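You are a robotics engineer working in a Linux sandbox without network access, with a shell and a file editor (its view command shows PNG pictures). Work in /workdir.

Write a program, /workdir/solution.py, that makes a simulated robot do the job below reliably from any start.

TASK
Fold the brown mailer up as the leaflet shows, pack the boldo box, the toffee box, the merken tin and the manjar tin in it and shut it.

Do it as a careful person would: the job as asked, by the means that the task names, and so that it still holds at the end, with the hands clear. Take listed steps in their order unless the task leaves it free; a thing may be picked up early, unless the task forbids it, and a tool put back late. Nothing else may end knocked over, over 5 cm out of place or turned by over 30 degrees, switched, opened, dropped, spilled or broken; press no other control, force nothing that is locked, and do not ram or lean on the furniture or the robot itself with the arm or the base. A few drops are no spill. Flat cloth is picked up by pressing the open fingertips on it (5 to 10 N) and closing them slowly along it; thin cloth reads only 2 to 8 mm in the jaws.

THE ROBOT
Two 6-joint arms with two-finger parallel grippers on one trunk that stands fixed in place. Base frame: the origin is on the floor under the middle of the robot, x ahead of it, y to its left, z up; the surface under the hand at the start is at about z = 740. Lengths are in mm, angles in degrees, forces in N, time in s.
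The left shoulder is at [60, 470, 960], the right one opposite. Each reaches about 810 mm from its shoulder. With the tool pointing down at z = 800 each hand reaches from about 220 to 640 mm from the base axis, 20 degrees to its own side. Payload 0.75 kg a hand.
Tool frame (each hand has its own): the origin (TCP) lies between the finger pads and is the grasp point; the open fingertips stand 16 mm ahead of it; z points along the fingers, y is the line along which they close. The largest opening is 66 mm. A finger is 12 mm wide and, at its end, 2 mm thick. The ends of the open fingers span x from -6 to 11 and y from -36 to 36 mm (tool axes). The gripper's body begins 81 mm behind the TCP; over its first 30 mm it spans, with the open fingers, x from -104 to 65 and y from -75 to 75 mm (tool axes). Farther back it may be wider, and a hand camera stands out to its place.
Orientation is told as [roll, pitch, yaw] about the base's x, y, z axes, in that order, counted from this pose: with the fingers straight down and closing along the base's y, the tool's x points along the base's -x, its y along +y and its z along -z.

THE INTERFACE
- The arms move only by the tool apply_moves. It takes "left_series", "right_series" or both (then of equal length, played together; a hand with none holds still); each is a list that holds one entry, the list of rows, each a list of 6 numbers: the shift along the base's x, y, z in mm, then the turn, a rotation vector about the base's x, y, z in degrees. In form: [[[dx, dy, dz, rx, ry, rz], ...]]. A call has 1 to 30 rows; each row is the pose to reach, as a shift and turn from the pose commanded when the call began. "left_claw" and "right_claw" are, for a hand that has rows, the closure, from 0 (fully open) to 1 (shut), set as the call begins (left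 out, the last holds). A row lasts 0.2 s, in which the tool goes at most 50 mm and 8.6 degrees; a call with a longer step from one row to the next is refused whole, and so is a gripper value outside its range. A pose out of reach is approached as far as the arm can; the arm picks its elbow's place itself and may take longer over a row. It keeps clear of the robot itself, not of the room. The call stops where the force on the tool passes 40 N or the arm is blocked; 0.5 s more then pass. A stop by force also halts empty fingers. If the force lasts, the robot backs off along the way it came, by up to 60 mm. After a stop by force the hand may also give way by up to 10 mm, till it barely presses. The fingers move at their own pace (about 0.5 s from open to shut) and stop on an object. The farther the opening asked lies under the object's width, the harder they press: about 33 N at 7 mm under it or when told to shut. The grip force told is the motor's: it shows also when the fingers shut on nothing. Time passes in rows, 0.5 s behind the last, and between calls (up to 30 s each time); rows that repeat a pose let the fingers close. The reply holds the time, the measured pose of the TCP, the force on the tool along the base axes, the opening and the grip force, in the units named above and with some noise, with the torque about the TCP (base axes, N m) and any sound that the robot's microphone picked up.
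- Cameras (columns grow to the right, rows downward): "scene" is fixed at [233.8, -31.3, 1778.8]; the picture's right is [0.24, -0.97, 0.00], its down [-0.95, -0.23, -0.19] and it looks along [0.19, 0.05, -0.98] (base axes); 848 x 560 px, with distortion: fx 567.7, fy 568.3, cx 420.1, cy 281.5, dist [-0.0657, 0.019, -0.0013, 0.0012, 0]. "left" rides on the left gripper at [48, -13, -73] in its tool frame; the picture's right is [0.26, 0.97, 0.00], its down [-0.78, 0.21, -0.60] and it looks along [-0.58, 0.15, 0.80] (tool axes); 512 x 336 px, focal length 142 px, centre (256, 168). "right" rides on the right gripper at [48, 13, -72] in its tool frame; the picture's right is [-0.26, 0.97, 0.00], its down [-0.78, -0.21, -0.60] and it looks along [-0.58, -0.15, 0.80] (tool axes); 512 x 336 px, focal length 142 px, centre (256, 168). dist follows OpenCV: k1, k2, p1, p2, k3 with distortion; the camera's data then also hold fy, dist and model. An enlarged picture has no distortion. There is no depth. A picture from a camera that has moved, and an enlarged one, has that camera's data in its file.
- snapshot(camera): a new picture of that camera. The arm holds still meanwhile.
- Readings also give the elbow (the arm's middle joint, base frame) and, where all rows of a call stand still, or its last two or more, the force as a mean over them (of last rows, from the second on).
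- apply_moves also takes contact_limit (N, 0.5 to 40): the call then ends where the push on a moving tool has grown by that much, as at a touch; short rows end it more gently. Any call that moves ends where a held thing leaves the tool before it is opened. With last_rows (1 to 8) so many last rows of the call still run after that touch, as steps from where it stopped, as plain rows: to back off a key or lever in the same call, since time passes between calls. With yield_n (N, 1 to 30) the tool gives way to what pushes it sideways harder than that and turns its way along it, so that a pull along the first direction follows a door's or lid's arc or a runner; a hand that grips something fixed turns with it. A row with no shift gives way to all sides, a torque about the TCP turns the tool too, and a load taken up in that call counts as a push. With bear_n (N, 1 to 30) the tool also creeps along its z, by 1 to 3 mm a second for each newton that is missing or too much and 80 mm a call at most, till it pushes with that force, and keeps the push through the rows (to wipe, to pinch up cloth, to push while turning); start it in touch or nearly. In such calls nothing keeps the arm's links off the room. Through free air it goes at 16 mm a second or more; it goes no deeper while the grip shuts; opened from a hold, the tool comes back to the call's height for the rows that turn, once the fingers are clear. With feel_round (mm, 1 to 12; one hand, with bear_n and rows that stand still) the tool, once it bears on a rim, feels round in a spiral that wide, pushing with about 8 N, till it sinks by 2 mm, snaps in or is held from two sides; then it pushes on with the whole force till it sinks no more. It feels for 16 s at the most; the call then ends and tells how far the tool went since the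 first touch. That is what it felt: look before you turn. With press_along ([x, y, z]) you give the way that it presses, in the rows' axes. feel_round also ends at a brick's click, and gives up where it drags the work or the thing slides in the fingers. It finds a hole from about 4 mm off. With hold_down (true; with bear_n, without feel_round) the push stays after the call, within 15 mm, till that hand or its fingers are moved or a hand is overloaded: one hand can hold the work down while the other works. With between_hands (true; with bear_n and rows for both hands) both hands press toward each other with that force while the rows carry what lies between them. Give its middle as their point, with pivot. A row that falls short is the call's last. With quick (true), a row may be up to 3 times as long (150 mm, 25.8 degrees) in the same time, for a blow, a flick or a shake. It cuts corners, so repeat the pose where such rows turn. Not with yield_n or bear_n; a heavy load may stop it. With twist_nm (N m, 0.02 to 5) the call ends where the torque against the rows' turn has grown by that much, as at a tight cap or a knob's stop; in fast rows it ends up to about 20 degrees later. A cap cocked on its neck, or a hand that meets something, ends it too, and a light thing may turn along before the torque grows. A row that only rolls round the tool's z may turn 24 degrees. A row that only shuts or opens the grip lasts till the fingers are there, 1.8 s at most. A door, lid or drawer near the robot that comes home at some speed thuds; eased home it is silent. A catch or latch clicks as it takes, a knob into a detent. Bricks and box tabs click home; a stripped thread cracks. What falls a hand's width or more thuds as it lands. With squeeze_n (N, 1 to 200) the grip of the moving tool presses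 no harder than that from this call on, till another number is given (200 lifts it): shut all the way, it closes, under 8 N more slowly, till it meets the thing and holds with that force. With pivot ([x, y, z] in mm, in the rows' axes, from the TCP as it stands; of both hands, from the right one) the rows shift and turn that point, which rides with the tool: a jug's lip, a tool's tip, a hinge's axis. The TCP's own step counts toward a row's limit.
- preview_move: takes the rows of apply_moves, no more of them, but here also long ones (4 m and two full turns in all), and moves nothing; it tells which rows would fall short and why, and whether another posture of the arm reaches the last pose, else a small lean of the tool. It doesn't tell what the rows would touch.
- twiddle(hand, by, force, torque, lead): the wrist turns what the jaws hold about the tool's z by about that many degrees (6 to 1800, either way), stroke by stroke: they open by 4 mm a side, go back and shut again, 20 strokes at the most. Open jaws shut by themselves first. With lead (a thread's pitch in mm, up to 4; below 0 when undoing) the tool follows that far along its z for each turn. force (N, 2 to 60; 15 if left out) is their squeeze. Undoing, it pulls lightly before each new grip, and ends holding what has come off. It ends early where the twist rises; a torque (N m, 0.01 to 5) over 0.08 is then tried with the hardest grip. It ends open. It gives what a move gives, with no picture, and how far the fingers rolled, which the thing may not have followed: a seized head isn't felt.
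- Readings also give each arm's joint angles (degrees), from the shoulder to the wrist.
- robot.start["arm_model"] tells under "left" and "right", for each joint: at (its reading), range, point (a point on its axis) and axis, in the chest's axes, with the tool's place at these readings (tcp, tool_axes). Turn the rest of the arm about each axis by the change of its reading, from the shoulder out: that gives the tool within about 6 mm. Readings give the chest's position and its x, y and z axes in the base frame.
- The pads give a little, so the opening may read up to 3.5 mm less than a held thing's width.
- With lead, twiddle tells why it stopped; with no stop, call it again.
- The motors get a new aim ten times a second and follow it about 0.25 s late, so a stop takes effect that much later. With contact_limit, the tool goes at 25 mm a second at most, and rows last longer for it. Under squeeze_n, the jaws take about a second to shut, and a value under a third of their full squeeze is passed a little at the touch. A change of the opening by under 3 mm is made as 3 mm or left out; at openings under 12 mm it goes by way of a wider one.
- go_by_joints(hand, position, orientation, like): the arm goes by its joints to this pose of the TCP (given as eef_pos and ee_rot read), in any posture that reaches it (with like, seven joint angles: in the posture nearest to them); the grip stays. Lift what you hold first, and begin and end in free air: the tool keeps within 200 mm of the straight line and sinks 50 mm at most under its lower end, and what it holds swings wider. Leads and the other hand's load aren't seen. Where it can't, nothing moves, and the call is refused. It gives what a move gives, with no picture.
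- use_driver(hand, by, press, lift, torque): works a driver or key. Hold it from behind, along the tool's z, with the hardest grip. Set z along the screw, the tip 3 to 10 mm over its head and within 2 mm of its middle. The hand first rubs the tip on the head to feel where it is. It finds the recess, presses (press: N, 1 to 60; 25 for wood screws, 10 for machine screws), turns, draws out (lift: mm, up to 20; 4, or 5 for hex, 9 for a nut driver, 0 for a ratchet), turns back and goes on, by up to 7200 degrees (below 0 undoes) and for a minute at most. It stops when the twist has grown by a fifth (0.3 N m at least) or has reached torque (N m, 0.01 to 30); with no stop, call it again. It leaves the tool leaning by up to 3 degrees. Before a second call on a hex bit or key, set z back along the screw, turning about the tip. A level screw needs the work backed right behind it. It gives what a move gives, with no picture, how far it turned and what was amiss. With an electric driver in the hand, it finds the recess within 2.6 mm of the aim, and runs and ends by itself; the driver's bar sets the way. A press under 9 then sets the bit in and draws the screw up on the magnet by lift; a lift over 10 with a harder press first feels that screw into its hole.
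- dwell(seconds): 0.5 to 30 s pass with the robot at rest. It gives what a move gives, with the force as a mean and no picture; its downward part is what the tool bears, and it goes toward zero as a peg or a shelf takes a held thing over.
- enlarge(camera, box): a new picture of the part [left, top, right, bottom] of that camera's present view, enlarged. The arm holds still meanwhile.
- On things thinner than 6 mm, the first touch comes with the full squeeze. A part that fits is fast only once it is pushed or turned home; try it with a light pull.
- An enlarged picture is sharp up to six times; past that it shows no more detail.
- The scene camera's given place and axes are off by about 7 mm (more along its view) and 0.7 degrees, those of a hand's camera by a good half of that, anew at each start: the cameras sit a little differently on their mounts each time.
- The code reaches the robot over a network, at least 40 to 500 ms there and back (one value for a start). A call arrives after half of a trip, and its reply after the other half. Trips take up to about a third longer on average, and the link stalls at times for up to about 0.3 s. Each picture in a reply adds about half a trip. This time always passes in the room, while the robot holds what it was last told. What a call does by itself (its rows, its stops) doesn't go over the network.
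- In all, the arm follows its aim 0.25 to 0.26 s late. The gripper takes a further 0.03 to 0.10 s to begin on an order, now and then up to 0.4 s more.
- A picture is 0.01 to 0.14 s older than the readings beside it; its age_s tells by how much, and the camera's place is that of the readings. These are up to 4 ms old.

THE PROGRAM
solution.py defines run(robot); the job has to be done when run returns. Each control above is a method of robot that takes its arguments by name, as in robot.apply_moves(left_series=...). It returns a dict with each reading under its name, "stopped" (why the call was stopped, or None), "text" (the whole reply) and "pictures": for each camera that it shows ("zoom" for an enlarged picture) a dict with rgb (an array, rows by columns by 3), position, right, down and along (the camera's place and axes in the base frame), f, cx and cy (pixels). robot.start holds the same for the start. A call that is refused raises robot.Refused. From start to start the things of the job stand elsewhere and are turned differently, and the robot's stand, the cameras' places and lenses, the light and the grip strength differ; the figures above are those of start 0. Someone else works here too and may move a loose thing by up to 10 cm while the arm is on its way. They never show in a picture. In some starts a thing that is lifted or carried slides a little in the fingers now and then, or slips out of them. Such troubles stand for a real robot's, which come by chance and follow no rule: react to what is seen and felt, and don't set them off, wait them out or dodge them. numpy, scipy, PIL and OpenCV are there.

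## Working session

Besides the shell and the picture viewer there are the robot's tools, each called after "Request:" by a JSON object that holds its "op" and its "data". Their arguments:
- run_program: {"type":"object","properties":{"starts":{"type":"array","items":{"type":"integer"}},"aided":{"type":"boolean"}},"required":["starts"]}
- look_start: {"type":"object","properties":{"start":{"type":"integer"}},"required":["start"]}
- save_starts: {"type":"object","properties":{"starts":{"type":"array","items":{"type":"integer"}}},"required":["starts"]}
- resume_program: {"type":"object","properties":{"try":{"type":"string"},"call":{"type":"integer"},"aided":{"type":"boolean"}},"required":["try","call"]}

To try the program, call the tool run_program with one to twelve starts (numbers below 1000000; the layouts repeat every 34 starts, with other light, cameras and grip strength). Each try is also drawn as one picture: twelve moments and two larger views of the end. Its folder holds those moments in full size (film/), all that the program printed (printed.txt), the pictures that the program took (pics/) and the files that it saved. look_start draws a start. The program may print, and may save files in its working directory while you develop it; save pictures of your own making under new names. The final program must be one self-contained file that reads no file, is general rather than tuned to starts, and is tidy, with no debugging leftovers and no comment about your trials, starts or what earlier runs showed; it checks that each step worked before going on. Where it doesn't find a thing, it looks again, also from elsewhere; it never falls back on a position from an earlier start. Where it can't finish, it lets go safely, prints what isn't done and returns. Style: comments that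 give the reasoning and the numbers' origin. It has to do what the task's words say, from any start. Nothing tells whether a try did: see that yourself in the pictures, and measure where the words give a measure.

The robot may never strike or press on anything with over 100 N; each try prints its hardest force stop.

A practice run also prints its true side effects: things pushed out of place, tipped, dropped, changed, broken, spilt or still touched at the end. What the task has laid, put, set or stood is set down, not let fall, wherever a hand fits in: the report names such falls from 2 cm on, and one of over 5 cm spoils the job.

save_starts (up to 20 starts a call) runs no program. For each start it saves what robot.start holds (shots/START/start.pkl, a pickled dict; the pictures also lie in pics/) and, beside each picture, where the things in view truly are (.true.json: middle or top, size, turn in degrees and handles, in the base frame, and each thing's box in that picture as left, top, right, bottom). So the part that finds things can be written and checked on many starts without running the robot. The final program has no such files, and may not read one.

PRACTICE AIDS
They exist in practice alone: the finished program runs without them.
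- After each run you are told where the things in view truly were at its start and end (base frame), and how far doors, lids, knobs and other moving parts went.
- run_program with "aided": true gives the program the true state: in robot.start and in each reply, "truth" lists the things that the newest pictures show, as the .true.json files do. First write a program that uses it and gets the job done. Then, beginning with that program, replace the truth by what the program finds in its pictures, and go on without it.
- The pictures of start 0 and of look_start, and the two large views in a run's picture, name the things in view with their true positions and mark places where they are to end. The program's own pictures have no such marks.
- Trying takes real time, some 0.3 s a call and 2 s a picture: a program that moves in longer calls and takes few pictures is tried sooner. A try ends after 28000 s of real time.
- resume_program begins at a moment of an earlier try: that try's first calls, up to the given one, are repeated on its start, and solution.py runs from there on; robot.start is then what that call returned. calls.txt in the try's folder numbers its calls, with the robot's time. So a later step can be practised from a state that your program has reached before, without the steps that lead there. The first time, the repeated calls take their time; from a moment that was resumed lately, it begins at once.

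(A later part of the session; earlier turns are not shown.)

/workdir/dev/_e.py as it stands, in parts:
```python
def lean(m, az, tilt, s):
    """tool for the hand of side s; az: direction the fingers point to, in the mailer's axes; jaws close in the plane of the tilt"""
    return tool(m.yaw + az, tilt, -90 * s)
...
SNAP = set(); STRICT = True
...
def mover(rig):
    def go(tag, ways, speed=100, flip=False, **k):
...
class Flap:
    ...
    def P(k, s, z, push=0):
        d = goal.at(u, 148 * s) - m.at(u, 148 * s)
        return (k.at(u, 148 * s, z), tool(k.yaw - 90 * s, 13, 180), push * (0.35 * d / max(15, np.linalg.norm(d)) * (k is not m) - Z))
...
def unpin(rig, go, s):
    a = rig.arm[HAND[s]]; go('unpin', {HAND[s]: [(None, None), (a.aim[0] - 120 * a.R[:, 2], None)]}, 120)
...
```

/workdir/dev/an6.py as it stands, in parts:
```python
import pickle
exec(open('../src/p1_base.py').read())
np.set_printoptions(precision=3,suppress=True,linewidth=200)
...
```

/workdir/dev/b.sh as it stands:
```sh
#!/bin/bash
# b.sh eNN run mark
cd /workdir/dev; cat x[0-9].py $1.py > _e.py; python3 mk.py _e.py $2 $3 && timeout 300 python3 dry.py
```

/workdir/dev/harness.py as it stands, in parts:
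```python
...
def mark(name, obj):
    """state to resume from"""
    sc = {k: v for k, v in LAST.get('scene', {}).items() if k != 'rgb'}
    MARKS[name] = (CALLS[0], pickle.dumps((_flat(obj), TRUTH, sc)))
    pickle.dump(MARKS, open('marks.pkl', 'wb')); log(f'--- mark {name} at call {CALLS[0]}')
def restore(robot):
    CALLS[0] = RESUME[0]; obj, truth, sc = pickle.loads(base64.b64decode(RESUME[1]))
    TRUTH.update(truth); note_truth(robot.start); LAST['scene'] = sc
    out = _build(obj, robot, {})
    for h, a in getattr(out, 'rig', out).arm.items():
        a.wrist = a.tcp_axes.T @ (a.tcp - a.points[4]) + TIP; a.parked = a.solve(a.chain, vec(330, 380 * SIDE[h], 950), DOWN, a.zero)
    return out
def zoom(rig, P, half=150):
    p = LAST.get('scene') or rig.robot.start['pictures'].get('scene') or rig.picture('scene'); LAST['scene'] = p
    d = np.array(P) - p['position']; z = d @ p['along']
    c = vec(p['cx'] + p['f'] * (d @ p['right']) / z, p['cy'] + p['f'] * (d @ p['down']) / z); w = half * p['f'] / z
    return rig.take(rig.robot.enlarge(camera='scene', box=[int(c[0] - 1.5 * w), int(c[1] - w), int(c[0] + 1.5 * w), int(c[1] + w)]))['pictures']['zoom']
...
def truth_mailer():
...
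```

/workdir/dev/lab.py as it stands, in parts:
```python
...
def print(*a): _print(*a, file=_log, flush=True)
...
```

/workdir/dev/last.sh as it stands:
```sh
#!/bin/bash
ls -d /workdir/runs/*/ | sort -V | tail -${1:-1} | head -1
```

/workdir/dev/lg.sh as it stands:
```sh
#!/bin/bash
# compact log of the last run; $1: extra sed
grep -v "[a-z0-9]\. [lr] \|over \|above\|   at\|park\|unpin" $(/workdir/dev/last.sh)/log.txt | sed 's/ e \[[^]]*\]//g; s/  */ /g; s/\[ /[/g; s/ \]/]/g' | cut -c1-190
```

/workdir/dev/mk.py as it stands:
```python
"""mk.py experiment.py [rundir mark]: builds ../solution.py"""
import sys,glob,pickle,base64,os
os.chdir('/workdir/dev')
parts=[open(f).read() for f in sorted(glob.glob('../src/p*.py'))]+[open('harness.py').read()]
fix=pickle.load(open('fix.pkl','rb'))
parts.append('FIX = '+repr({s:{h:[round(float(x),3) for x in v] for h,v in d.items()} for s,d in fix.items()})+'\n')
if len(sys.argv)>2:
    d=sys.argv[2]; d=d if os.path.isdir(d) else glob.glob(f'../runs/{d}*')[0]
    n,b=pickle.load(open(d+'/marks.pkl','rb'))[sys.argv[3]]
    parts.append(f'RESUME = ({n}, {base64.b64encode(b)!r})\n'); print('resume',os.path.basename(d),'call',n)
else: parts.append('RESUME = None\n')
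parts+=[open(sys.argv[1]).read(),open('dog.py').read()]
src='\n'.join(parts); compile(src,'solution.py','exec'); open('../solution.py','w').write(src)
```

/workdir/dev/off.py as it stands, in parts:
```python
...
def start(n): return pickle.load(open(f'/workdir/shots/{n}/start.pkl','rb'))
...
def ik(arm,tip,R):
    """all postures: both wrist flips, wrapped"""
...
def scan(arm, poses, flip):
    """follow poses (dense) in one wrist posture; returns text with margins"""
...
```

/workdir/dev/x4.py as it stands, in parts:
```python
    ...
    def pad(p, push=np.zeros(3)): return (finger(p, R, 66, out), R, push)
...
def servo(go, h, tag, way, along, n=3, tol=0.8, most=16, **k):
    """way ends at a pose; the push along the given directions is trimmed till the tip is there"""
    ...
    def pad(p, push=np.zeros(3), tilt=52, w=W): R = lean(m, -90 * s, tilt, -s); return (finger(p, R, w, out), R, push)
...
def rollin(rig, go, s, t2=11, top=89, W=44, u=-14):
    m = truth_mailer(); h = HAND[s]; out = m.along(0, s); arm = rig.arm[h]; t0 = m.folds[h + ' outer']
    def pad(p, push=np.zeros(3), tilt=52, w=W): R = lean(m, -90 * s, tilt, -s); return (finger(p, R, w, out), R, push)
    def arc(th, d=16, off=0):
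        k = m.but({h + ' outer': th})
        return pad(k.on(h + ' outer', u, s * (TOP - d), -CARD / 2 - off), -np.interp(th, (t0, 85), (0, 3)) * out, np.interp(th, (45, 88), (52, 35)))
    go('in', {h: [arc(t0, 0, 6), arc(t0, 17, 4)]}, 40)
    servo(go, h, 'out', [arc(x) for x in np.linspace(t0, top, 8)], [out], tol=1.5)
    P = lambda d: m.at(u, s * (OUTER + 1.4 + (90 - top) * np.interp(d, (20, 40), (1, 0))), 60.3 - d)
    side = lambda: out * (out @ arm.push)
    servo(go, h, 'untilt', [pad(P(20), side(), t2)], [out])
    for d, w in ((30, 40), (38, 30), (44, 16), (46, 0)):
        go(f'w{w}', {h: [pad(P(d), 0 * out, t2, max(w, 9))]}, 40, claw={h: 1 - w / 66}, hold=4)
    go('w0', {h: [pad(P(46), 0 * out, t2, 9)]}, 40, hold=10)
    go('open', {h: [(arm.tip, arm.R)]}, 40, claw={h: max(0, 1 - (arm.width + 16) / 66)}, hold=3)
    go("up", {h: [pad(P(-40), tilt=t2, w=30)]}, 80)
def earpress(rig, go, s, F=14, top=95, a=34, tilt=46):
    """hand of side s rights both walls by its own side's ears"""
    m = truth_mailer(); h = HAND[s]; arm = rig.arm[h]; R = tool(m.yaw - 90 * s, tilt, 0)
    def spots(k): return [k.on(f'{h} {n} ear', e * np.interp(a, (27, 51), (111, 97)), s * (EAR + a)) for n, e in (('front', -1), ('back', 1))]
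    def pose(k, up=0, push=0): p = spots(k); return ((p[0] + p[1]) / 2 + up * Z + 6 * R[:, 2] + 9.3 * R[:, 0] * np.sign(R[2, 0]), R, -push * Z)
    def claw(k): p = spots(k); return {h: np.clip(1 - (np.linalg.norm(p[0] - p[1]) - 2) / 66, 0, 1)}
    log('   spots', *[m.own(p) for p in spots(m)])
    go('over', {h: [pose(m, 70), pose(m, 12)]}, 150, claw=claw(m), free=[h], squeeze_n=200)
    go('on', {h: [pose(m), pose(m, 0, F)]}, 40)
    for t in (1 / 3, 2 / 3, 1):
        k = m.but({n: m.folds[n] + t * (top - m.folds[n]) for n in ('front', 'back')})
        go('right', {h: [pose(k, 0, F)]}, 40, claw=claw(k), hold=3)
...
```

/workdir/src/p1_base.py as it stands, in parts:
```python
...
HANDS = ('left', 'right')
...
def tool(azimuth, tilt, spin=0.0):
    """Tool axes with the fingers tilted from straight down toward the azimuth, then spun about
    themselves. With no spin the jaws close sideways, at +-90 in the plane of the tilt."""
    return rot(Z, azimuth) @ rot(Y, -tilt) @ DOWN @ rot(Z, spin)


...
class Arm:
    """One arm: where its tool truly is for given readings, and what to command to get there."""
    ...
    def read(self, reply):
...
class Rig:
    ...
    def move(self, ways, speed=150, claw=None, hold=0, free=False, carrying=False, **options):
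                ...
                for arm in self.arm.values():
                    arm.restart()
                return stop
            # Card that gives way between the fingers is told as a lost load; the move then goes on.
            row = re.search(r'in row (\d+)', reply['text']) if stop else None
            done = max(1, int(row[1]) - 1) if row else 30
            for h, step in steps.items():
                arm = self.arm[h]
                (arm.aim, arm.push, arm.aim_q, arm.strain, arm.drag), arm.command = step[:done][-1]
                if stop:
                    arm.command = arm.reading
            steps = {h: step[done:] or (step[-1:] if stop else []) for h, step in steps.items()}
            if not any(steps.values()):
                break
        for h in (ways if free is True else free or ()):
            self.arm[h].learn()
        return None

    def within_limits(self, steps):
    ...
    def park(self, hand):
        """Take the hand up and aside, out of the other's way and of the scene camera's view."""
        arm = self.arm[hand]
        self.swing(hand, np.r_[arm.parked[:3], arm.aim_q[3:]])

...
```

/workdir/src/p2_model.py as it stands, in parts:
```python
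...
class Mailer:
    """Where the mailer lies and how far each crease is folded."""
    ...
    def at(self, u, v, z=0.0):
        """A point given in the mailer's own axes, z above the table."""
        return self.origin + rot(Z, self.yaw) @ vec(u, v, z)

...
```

Request:
{"op": "resume_program", "data": {"try": "071_start23", "call": 207, "aided": true}}

```text
start 23: the program ran to its end; ended at 711 s after 56 calls; force stops 0; side effects: none; picture: runs/072_start23/film.png
truly, at the start (base frame, mm): brown mailer middle [358.0, -11.0, 741.0], turned -96.0 degrees; boldo box middle [606.0, 305.0, 755.0], turned 84.0 degrees; brown mailer inside top [362.0, -12.0, 743.0], turned -96.0 degrees; toffee box middle [384.0, 352.0, 751.0], turned 166.0 degrees; merken tin middle [440.0, -312.0, 755.0], turned -35.0 degrees; manjar tin middle [524.0, -247.0, 755.0], turned -176.0 degrees; brown mailer left inner wall middle [379.0, 186.0, 741.0], turned to 0.0 degrees (shut 90.0, open 0.0); brown mailer right outer wall middle [343.0, -143.0, 741.0], turned to -0.0 degrees (shut 90.0, open 0.0); brown mailer left wall top middle [376.0, 154.0, 741.0], turned to 0.0 degrees (shut 90.0, open 0.0); brown mailer right wall top middle [340.0, -176.0, 741.0], turned to 0.0 degrees (shut 90.0, open 0.0); brown mailer right front ear middle [260.0, -126.0, 741.0], turned to -0.0 degrees (shut 90.0, open 0.0); brown mailer left outer wall middle [372.0, 121.0, 741.0], turned to -0.0 degrees (shut 90.0, open 0.0); brown mailer right inner wall middle [336.0, -208.0, 741.0], turned to 0.0 degrees (shut 90.0, open 0.0); brown mailer right back ear middle [428.0, -145.0, 741.0], turned to 0.0 degrees (shut 90.0, open 0.0); brown mailer left front ear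 middle [287.0, 122.0, 741.0], turned to -0.0 degrees (shut 90.0, open 0.0); brown mailer left back ear middle [455.0, 104.0, 741.0], turned to 0.0 degrees (shut 90.0, open 0.0)
truly, at the end (base frame, mm): brown mailer middle [394.0, 1.0, 741.0], turned -90.0 degrees; boldo box middle [606.0, 305.0, 755.0], turned 84.0 degrees; brown mailer inside top [398.0, 1.0, 743.0], turned -90.0 degrees; toffee box middle [384.0, 352.0, 751.0], turned 166.0 degrees; manjar tin middle [460.0, -244.0, 755.0], turned 153.0 degrees; brown mailer right back ear middle [431.0, -105.0, 773.0], turned to 75.9 degrees (shut 90.0, open 0.0); brown mailer right front ear middle [357.0, -104.0, 773.0], turned to 78.7 degrees (shut 90.0, open 0.0); brown mailer left inner wall middle [395.0, 110.0, 802.0], turned to 33.8 degrees (shut 90.0, open 0.0); brown mailer right outer wall middle [393.0, -132.0, 742.0], turned to 0.5 degrees (shut 90.0, open 0.0); brown mailer right wall top middle [393.0, -165.0, 742.0], turned to 0.5 degrees (shut 90.0, open 0.0); brown mailer left lid wing middle [471.0, 114.0, 855.0], turned to -0.2 degrees (shut 90.0, open 0.0); brown mailer right lid wing middle [469.0, -113.0, 855.0], turned to 1.3 degrees (shut 90.0, open 0.0); brown mailer left front ear middle [358.0, 105.0, 773.0], turned to 79.9 degrees (shut 90.0, open 0.0); brown mailer left back ear middle [432.0, 105.0, 773.0], turned to 79.5 degrees (shut 90.0, open 0.0); brown mailer left outer wall middle [395.0, 123.0, 765.0], turned to 51.0 degrees (shut 90.0, open 0.0); brown mailer right inner wall middle [393.0, -197.0, 743.0], turned to 0.3 degrees (shut 90.0, open 0.0)
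truly, parts that move: brown mailer left inner wall turns from 90 (shut) to 0 (open) degrees: 0 at the start, 0 to 66.1 on the way, 33.8 at the end; brown mailer right outer wall turns from 90 (shut) to 0 (open) degrees: -0 at the start, -0 to 0.6 on the way, 0.5 at the end; brown mailer left wall top turns from 90 (shut) to 0 (open) degrees: 0 at the start, 0 to 118.5 on the way, 77.1 at the end; brown mailer right wall top turns from 90 (shut) to 0 (open) degrees: 0 at the start, 0 to 0.5 on the way, 0.5 at the end; brown mailer right front ear turns from 90 (shut) to 0 (open) degrees: -0 at the start, -1.1 to 146.9 on the way, 78.7 at the end; brown mailer left outer wall turns from 90 (shut) to 0 (open) degrees: -0 at the start, -0 to 89.2 on the way, 51 at the end; brown mailer right inner wall turns from 90 (shut) to 0 (open) degrees: 0 at the start, -0.1 to 0.3 on the way, 0.3 at the end; brown mailer right back ear turns from 90 (shut) to 0 (open) degrees: 0 at the start, -0.9 to 138.8 on the way, 75.9 at the end
```

```bash
cd /workdir; dev/lg.sh | tail -n +3
```

```text
[217] push l [-12.7 152.8 19.8] F [-8 6 8] w44 (o [2 1 16]) | [393. 2.] -1.0 0 f=78 b=69 Lfear=77 Lbear=79 Lout=4 Ltop=118 Lin=5 Rfear=88 Rbear=83
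[219] out45 l [-13.2 136.1 51.2] F [-3 7 -6] w45 (o [0 1 16]) | [394. 2.] -2.0 0 f=78 b=69 Lfear=77 Lbear=79 Lout=33 Ltop=95 Lin=4 Rfear=88 Rbear=83
[221] out l [-6.6 92.3 72.6] F [-6 10 10] w44 (o [2 1 16]) | [395. 1.] -2.0 0 f=76 b=69 Lfear=87 Lbear=92 Lout=82 Ltop=75 Lin=3 Rfear=88 Rbear=83
[224] out l [-15.1 137.4 45.5] F [3 -2 4] w44 (o [-1 -1 17]) | [395. 1.] -2.0 0 f=76 b=69 Lfear=77 Lbear=80 Lout=36 Ltop=98 Lin=4 Rfear=88 Rbear=83
--- mark set at call 225
 spots [-35.8 -101.2 58.6] [43.2 -104.1 60.6]
[231] on r [4.4 -93.1 61.4] F [-1 1 14] w65 (o [0 0 4]) | [395. 1.] -2.0 0 f=76 b=70 Lfear=77 Lbear=80 Lout=37 Ltop=99 Lin=4 Rfear=85 Rbear=82
[233] right r [3.7 -91.5 61.1] F [3 1 16] w61 (o [0 0 2]) | [395. 1.] -2.0 0 f=76 b=73 Lfear=77 Lbear=80 Lout=37 Ltop=99 Lin=4 Rfear=88 Rbear=84
[235] right r [2.3 -91.7 58.3] F [1 -1 16] w46 (o [0 0 4]) | [395. 1.] -2.0 0 f=76 b=81 Lfear=77 Lbear=80 Lout=37 Ltop=100 Lin=4 Rfear=88 Rbear=83
[237] right r [1.8 -92.8 53.9] F [3 0 17] w33 (o [0 0 3]) | [395. 1.] -2.0 0 f=76 b=87 Lfear=78 Lbear=81 Lout=37 Ltop=100 Lin=4 Rfear=86 Rbear=81
--- mark pressed at call 237
[239] in l [-13.8 125.9 40.2] F [-7 7 8] w45 (o [2 0 18]) | [395. 1.] -2.0 0 f=76 b=87 Lfear=85 Lbear=83 Lout=44 Ltop=109 Lin=4 Rfear=86 Rbear=81
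 out push [-0. -1. 0.]
[244] out l [-14.5 86.9 54.9] F [0 0 4] w44 (o [2 -1 18]) | [395. 1.] -2.0 0 f=85 b=87 Lfear=89 Lbear=89 Lout=87 Ltop=87 Lin=4 Rfear=86 Rbear=81
 untilt push [-0. 0.4 0.]
[248] untilt l [-13.8 83.8 43.2] F [-8 5 3] w45 (o [1 0 17]) | [395. 1.] -2.0 0 f=85 b=87 Lfear=89 Lbear=89 Lout=89 Ltop=98 Lin=14 Rfear=85 Rbear=80
[250] w40 l [-12.3 84.7 34.7] F [1 -2 8] w40 (o [0 -1 17]) | [395. 1.] -2.0 0 f=86 b=88 Lfear=89 Lbear=89 Lout=89 Ltop=98 Lin=28 Rfear=85 Rbear=80
 ![251] stopped in row 6 (left hand): the held thing left the tool; the commanded pose is now the measured one
[253] w30 l [-11.7 89.3 24.3] F [10 -10 -1] w30 (o [0 0 0]) | [395. 0.] -2.0 0 f=86 b=87 Lfear=89 Lbear=89 Lout=89 Ltop=98 Lin=50 Rfear=86 Rbear=82
[255] w16 l [-12.2 93.6 23.] F [8 -9 5] w21 (o [0 1 -1]) | [395. -3.] -2.0 0 f=86 b=87 Lfear=89 Lbear=89 Lout=89 Ltop=97 Lin=63 Rfear=86 Rbear=82
[257] w0 l [-12.3 93.1 23.2] F [9 -13 3] w20 (o [0 0 0]) | [395. -2.] -2.0 0 f=86 b=87 Lfear=89 Lbear=89 Lout=89 Ltop=96 Lin=65 Rfear=86 Rbear=82
[259] w0 l [-12.3 93.4 23.2] F [7 -10 3] w20 (o [-1 1 0]) | [395. -2.] -2.0 0 f=86 b=87 Lfear=89 Lbear=89 Lout=89 Ltop=95 Lin=66 Rfear=86 Rbear=82
[261] open l [-10.4 86.7 31.] F [2 -2 -8] w36 (o [0 0 0]) | [397. -1.] -3.0 0 f=86 b=86 Lfear=89 Lbear=89 Lout=88 Ltop=95 Lin=40 Rfear=85 Rbear=80
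[263] up l [-5.8 87.3 111.] F [0 0 -8] w36 (o [1 0 0]) | [394. 1.] 0.0 0 f=86 b=80 Lfear=80 Lbear=80 Lout=51 Ltop=77 Lin=34 Rfear=79 Rbear=76
--- mark in at call 263
```

```bash
cd /workdir/dev
cat > _t.py <<'E'
exec(open('off.py').read())
st=start(23); A={h:Arm(h,st) for h in HANDS}; s=1
for X_,y in ((380,0),(410,0),(440,0),(410,30),(410,-30),(440,40)):
  for yaw in (10,20,30,40):
    m=Mailer((X_,y,740),yaw); P=[]
    for v,z,t in ((190,20,52),(150,20,52),(135,45,52),(110,50,45),(87,55,35),(85,45,20),(90,20,0),(98,10,-5)): P.append((m.at(-14,v,z),lean(m,-90,t,-s)))
    Q=[(m.at(0,-93,54),tool(yaw+90,46,0))]*2
    print(X_,y,yaw,scan(A['left'],P[::-1],False),'|',scan(A['left'],P[:1:-1],False),'| R',*ik(A['right'],*Q[0])[:1])
E
timeout 250 python3 _t.py
```

```text
380 0 10 BAD margin -70(q6) |q5|>21 q3>83 | BAD margin -70(q6) |q5|>21 q3>83 | R [  32   36  101   68   46 -119]
380 0 20 BAD margin -81(q6) |q5|>12 q3>83 | BAD margin -82(q6) |q5|>12 q3>83 | R [  31   42   89   58   56 -117]
380 0 30 BAD margin -50(q4) |q5|>3 q3>83 | BAD margin -93(q6) |q5|>3 q3>83 | R [  30   48   75   51   67 -116]
380 0 40 BAD margin -68(q4) |q5|>8 q3>82 | BAD margin 16(q4) |q5|>8 q3>82 | R [  30   57   58   46   79 -115]
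410 0 10 BAD margin -67(q6) |q5|>25 q3>76 | BAD margin -65(q6) |q5|>25 q3>76 | R [  30   40   93   64   49 -116]
410 0 20 BAD margin -78(q6) |q5|>15 q3>77 | BAD margin -77(q6) |q5|>15 q3>77 | R [  29   46   81   56   60 -114]
410 0 30 BAD margin -50(q4) |q5|>6 q3>77 | BAD margin -89(q6) |q5|>6 q3>77 | R [  28   53   65   49   71 -113]
410 0 40 BAD margin -48(q4) |q5|>7 q3>76 | BAD margin 10(q4) |q5|>7 q3>76 | R [  29   64   43   45   85 -111]
440 0 10 BAD margin -65(q6) |q5|>28 q3>69 | BAD margin -59(q6) |q5|>28 q3>69 | R [  28   43   86   60   52 -112]
440 0 20 BAD margin -76(q6) |q5|>18 q3>71 | BAD margin -71(q6) |q5|>18 q3>71 | R [  27   50   71   53   63 -110]
440 0 30 BAD margin -87(q6) |q5|>10 q3>71 | BAD margin -85(q6) |q5|>10 q3>71 | R [ 27 101 -32  48 106 -77]
440 0 40 BAD margin -24(q4) |q5|>7 q3>70 | BAD margin 21(q2) |q5|>7 q3>70 | R
410 30 10 BAD margin -65(q6) |q5|>25 q3>84 | BAD margin -65(q6) |q5|>25 q3>84 | R [  33   42   89   63   48 -111]
410 30 20 BAD margin -76(q6) |q5|>16 q3>85 | BAD margin -76(q6) |q5|>16 q3>85 | R [  32   48   76   55   59 -110]
410 30 30 BAD margin -87(q6) |q5|>7 q3>85 | BAD margin -89(q6) |q5|>7 q3>85 | R [  31   56   58   49   72 -108]
410 30 40 BAD margin -64(q4) |q5|>3 q3>85 | BAD margin 4(q4) |q5|>3 q3>85 | R [ 31  90 -10  47 102 -90]
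410 -30 10 BAD margin -69(q6) |q5|>24 q3>68 | BAD margin -62(q6) |q5|>24 q3>68 | R [  27   38   97   64   50 -120]
410 -30 20 BAD margin -80(q6) |q5|>15 q3>69 | BAD margin -76(q6) |q5|>15 q3>69 | R [  26   44   85   56   60 -118]
410 -30 30 BAD margin -27(q4) |q5|>8 q3>68 | BAD margin -90(q6) |q5|>8 q3>68 | R [ 26 110 -49  51 112 -71]
410 -30 40 BAD margin 13(q4) |q5|>10 q3>67 | BAD margin 16(q4) |q5|>10 q3>67 | R [ 26 101 -31  49 113 -85]
440 40 10 BAD margin -62(q6) |q5|>29 q3>80 | BAD margin -62(q6) |q5|>29 q3>80 | R [  32   46   79   59   51 -106]
440 40 20 BAD margin -73(q6) |q5|>19 q3>81 | BAD margin -73(q6) |q5|>19 q3>81 | R [  31   54   64   52   63 -105]
440 40 30 BAD margin -84(q6) |q5|>10 q3>82 | BAD margin -85(q6) |q5|>10 q3>82 | R [  31   65   41   47   78 -102]
440 40 40 BAD margin -9(q4) |q5|>3 q3>81 | BAD margin 27(q2) |q5|>3 q3>81 | R
```

```bash
cd /workdir/dev; python3 - <<'E'
s=open('../src/p1_base.py').read()
s=s.replace('''                (arm.aim, arm.push, arm.aim_q, arm.strain, arm.drag), arm.command = step[:done][-1]
                if stop:
                    arm.command = arm.reading
            steps = {h: step[done:] or (step[-1:] if stop else []) for h, step in steps.items()}
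            if not any(steps.values()):
                break
''','''                (arm.aim, arm.push, arm.aim_q, arm.strain, arm.drag), arm.command = step[:done][-1]
            steps = {h: step[done:] for h, step in steps.items()}
            rest = len(next(iter(steps.values())))
            if stop:        # a stop takes the push off both hands
                for h, arm in self.arm.items():
                    same = ((arm.aim, arm.push, arm.aim_q, arm.strain, arm.drag), arm.command)
                    steps[h], arm.command = steps.get(h) or [same] * max(rest, 1), arm.reading
            elif not rest:
                break
''')
open('../src/p1_base.py','w').write(s)
s=open('x4.py').read()
a=s.index("    for d, w in ((30, 40), (38, 30), (44, 16), (46, 0)):"); b=s.index("def earpress")
s=s[:a]+'''    go('w40', {h: [pad(P(34), 0 * out, t2, 40)]}, 40, claw={h: 1 - 40 / 66}, hold=2)
    servo(go, h, 'deep', [pad(P(54), 0 * out, t2, 34)], [Z], claw={h: 1 - 34 / 66}, hold=2, tol=2)
    go('w24', {h: [pad(P(54), arm.push, t2, 24)]}, 40, claw={h: 1 - 24 / 66}, hold=3)
    unpin(rig, go, -s); mark('w24', rig)
    go('w0', {h: [(arm.tip + 6 * out, None)]}, 40, claw={h: 1}, hold=6)
    go('w0', {h: [(None, None)]}, 40, hold=10)
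    go('open', {h: [(arm.tip, arm.R)]}, 40, claw={h: max(0, 1 - (arm.width + 16) / 66)}, hold=3)
    go("up", {h: [(arm.tip - 100 * arm.R[:, 2], None)]}, 80)
'''+s[b:]
open('x4.py','w').write(s)
E
cat > e27.py <<'E'
LIMIT = 900
@guarded
def run(robot):
    rig = restore(robot); go = mover(rig); m = truth_mailer()
    SNAP.update(['out', 'out45', 'in', 'on', 'right', 'squeeze', 'open', 'up', 'w40', 'w24', 'w16', 'w0'])
    rollin(rig, go, 1)
    mark('in', rig); park(go, 'left'); park(go, 'right'); zoom(rig, m.at(0, 60, 30), 80); go('up', {'left': [(None, None)]})
E
./b.sh e27 072 pressed
```

```text
resume 072_start23 call 237
[267] up l [-24.1 327.3 218.4] e [0. 0. 0.] F [0 0 0] w16 | [395.   1.] -2.0 0 f=76 b=87 Lfear=78 Lbear=81 Lout=37 Ltop=100 Lin=4 Rfear=86 Rbear=81

['open', 'up', 'up']
254 unpin r {'rail/right wing': -9}
```

Request:
{"op": "resume_program", "data": {"try": "072_start23", "call": 237, "aided": true}}

```text
start 23: the program ran to its end; ended at 719 s after 33 calls; force stops 0; side effects: none; picture: runs/073_start23/film.png
truly, at the start (base frame, mm): brown mailer middle [358.0, -11.0, 741.0], turned -96.0 degrees; boldo box middle [606.0, 305.0, 755.0], turned 84.0 degrees; brown mailer inside top [362.0, -12.0, 743.0], turned -96.0 degrees; toffee box middle [384.0, 352.0, 751.0], turned 166.0 degrees; merken tin middle [440.0, -312.0, 755.0], turned -35.0 degrees; manjar tin middle [524.0, -247.0, 755.0], turned -176.0 degrees; brown mailer left inner wall middle [379.0, 186.0, 741.0], turned to 0.0 degrees (shut 90.0, open 0.0); brown mailer right outer wall middle [343.0, -143.0, 741.0], turned to -0.0 degrees (shut 90.0, open 0.0); brown mailer left wall top middle [376.0, 154.0, 741.0], turned to 0.0 degrees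 (shut 90.0, open 0.0); brown mailer right wall top middle [340.0, -176.0, 741.0], turned to 0.0 degrees (shut 90.0, open 0.0); brown mailer right front ear middle [260.0, -126.0, 741.0], turned to -0.0 degrees (shut 90.0, open 0.0); brown mailer left outer wall middle [372.0, 121.0, 741.0], turned to -0.0 degrees (shut 90.0, open 0.0); brown mailer right inner wall middle [336.0, -208.0, 741.0], turned to 0.0 degrees (shut 90.0, open 0.0); brown mailer right back ear middle [428.0, -145.0, 741.0], turned to 0.0 degrees (shut 90.0, open 0.0); brown mailer left front ear middle [287.0, 122.0, 741.0], turned to -0.0 degrees (shut 90.0, open 0.0); brown mailer left back ear middle [455.0, 104.0, 741.0], turned to 0.0 degrees (shut 90.0, open 0.0)
truly, at the end (base frame, mm): brown mailer middle [396.0, 15.0, 797.0], turned -100.0 degrees; boldo box middle [606.0, 305.0, 755.0], turned 84.0 degrees; brown mailer inside top [398.0, 14.0, 793.0], turned -100.0 degrees; toffee box middle [384.0, 352.0, 751.0], turned 166.0 degrees; merken tin middle [440.0, -312.0, 755.0], turned -35.0 degrees; manjar tin middle [458.0, -242.0, 755.0], turned 150.0 degrees; brown mailer right front ear middle [401.0, -90.0, 839.0], turned to 84.9 degrees (shut 90.0, open 0.0); brown mailer left front ear middle [437.0, 113.0, 839.0], turned to 80.5 degrees (shut 90.0, open 0.0); brown mailer left wall top middle [468.0, 142.0, 807.0], turned to 73.9 degrees (shut 90.0, open 0.0); brown mailer right inner wall middle [363.0, -181.0, 797.0], turned to 0.1 degrees (shut 90.0, open 0.0); brown mailer left outer wall middle [440.0, 130.0, 802.0], turned to 51.9 degrees (shut 90.0, open 0.0); brown mailer right outer wall middle [373.0, -116.0, 797.0], turned to 1.0 degrees (shut 90.0, open 0.0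); brown mailer left inner wall middle [474.0, 111.0, 810.0], turned to 35.1 degrees (shut 90.0, open 0.0); brown mailer front wall middle [411.0, 12.0, 862.0], turned to 81.9 degrees (shut 90.0, open 0.0); brown mailer left back ear middle [454.0, 110.0, 766.0], turned to 79.4 degrees (shut 90.0, open 0.0); brown mailer right back ear middle [417.0, -95.0, 766.0], turned to 79.2 degrees (shut 90.0, open 0.0)
truly, parts that move: brown mailer left inner wall turns from 90 (shut) to 0 (open) degrees: 0 at the start, 0 to 69.6 on the way, 35.1 at the end; brown mailer right outer wall turns from 90 (shut) to 0 (open) degrees: -0 at the start, -0 to 1 on the way, 1 at the end; brown mailer left wall top turns from 90 (shut) to 0 (open) degrees: 0 at the start, 0 to 118.6 on the way, 73.9 at the end; brown mailer right wall top turns from 90 (shut) to 0 (open) degrees: 0 at the start, 0 to 0.3 on the way, 0.3 at the end; brown mailer right front ear turns from 90 (shut) to 0 (open) degrees: -0 at the start, -0 to 88.1 on the way, 84.9 at the end; brown mailer left outer wall turns from 90 (shut) to 0 (open) degrees: -0 at the start, -0 to 90.4 on the way, 51.9 at the end; brown mailer right inner wall turns from 90 (shut) to 0 (open) degrees: 0 at the start, -0.1 to 0.1 on the way, 0.1 at the end; brown mailer right back ear turns from 90 (shut) to 0 (open) degrees: 0 at the start, 0 to 84.4 on the way, 79.2 at the end
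```

```bash
cd /workdir; dev/lg.sh
```

```text
[239] in l [-13.2 126.1 40.2] F [-8 6 8] w45 (o [2 1 17]) | [394. 1.] -2.0 0 f=76 b=87 Lfear=86 Lbear=83 Lout=44 Ltop=110 Lin=4 Rfear=86 Rbear=80
 out push [-0. -3. 0.]
[243] out l [-15.6 85.8 56.7] F [-7 9 4] w45 (o [2 0 17]) | [394. 1.] -2.0 0 f=86 b=87 Lfear=89 Lbear=89 Lout=89 Ltop=87 Lin=4 Rfear=86 Rbear=80
 untilt push [0. 3.3 0.]
[249] untilt l [-14.9 85.3 41.1] F [-1 -2 5] w45 (o [0 -1 18]) | [394. 1.] -2.0 0 f=86 b=87 Lfear=90 Lbear=90 Lout=90 Ltop=99 Lin=16 Rfear=85 Rbear=79
[251] w40 l [-12. 84.1 31.3] F [1 0 8] w40 (o [1 0 16]) | [394. 1.] -2.0 0 f=86 b=87 Lfear=90 Lbear=90 Lout=90 Ltop=99 Lin=29 Rfear=85 Rbear=79
 deep push [0. 0. 0.]
[254] deep l [-13.3 88. 8.5] F [2 -2 6] w32 (o [0 -2 16]) | [395. 0.] -2.0 0 f=86 b=88 Lfear=90 Lbear=90 Lout=90 Ltop=99 Lin=56 Rfear=85 Rbear=80
[256] w24 l [-12.7 90.7 8.7] F [7 -8 -8] w27 (o [1 -1 16]) | [394. 0.] -2.0 0 f=86 b=87 Lfear=89 Lbear=89 Lout=89 Ltop=98 Lin=63 Rfear=86 Rbear=80
--- mark w24 at call 257
[259] w0 l [-12.4 90.5 9.] F [8 -10 -6] w25 | [395. 3.] -2.0 0 f=86 b=88 Lfear=89 Lbear=89 Lout=89 Ltop=94 Lin=67 Rfear=86 Rbear=79
[261] w0 l [-12.6 90.8 9.3] F [9 -10 -5] w25 | [395. 3.] -2.0 0 f=85 b=88 Lfear=89 Lbear=89 Lout=89 Ltop=93 Lin=70 Rfear=86 Rbear=79
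[263] open l [-12.7 83.2 7.] F [-3 4 4] w41 | [395. 7.] -3.0 0 f=85 b=85 Lfear=89 Lbear=89 Lout=89 Ltop=94 Lin=54 Rfear=86 Rbear=79
[265] up l [3.1 89.7 104.2] F [0 0 -8] w41 | [366. 23.] -12.0 44 f=84 b=45 Lfear=88 Lbear=88 Lout=84 Ltop=79 Lin=37 Rfear=85 Rbear=79
--- mark in at call 265
[270] up l [-68.1 304.3 215.1] F [9 -3 1] w40 | [396. 15.] -10.0 78 f=82 b=78 Lfear=80 Lbear=79 Lout=52 Ltop=74 Lin=35 Rfear=85 Rbear=79
```

```bash
cd /workdir; ls; ls dev src; wc -l src/*.py dev/x*.py
```

```text
dev
pics
runs
shots
solution.py
src
start0
tmp
dev:
_e.py
_t.py
an1.py
an2.py
an3.py
an4.py
an5.py
an6.py
b.sh
cal_off.py
dog.py
dry.py
e1.py
e10.py
e11.py
e12.py
e13.py
e14.py
e15.py
e16.py
e17.py
e18.py
e19.py
e2.py
e20.py
e21.py
e22.py
e23.py
e24.py
e25.py
e26.py
e27.py
e3.py
e4.py
e5.py
e6.py
e7.py
e8.py
e9.py
fix.pkl
fric.pkl
handpic.py
harness.py
ikpart.py
kin.py
lab.py
last.sh
lg.sh
mk.py
mont.py
off.py
plan.py
truevsread.pkl
vis0.py
x0.py
x1.py
x2.py
x3.py
x4.py

src:
p1_base.py
p2_model.py
  347 src/p1_base.py
   73 src/p2_model.py
   20 dev/x0.py
   33 dev/x1.py
   91 dev/x2.py
   27 dev/x3.py
  111 dev/x4.py
  702 total
```

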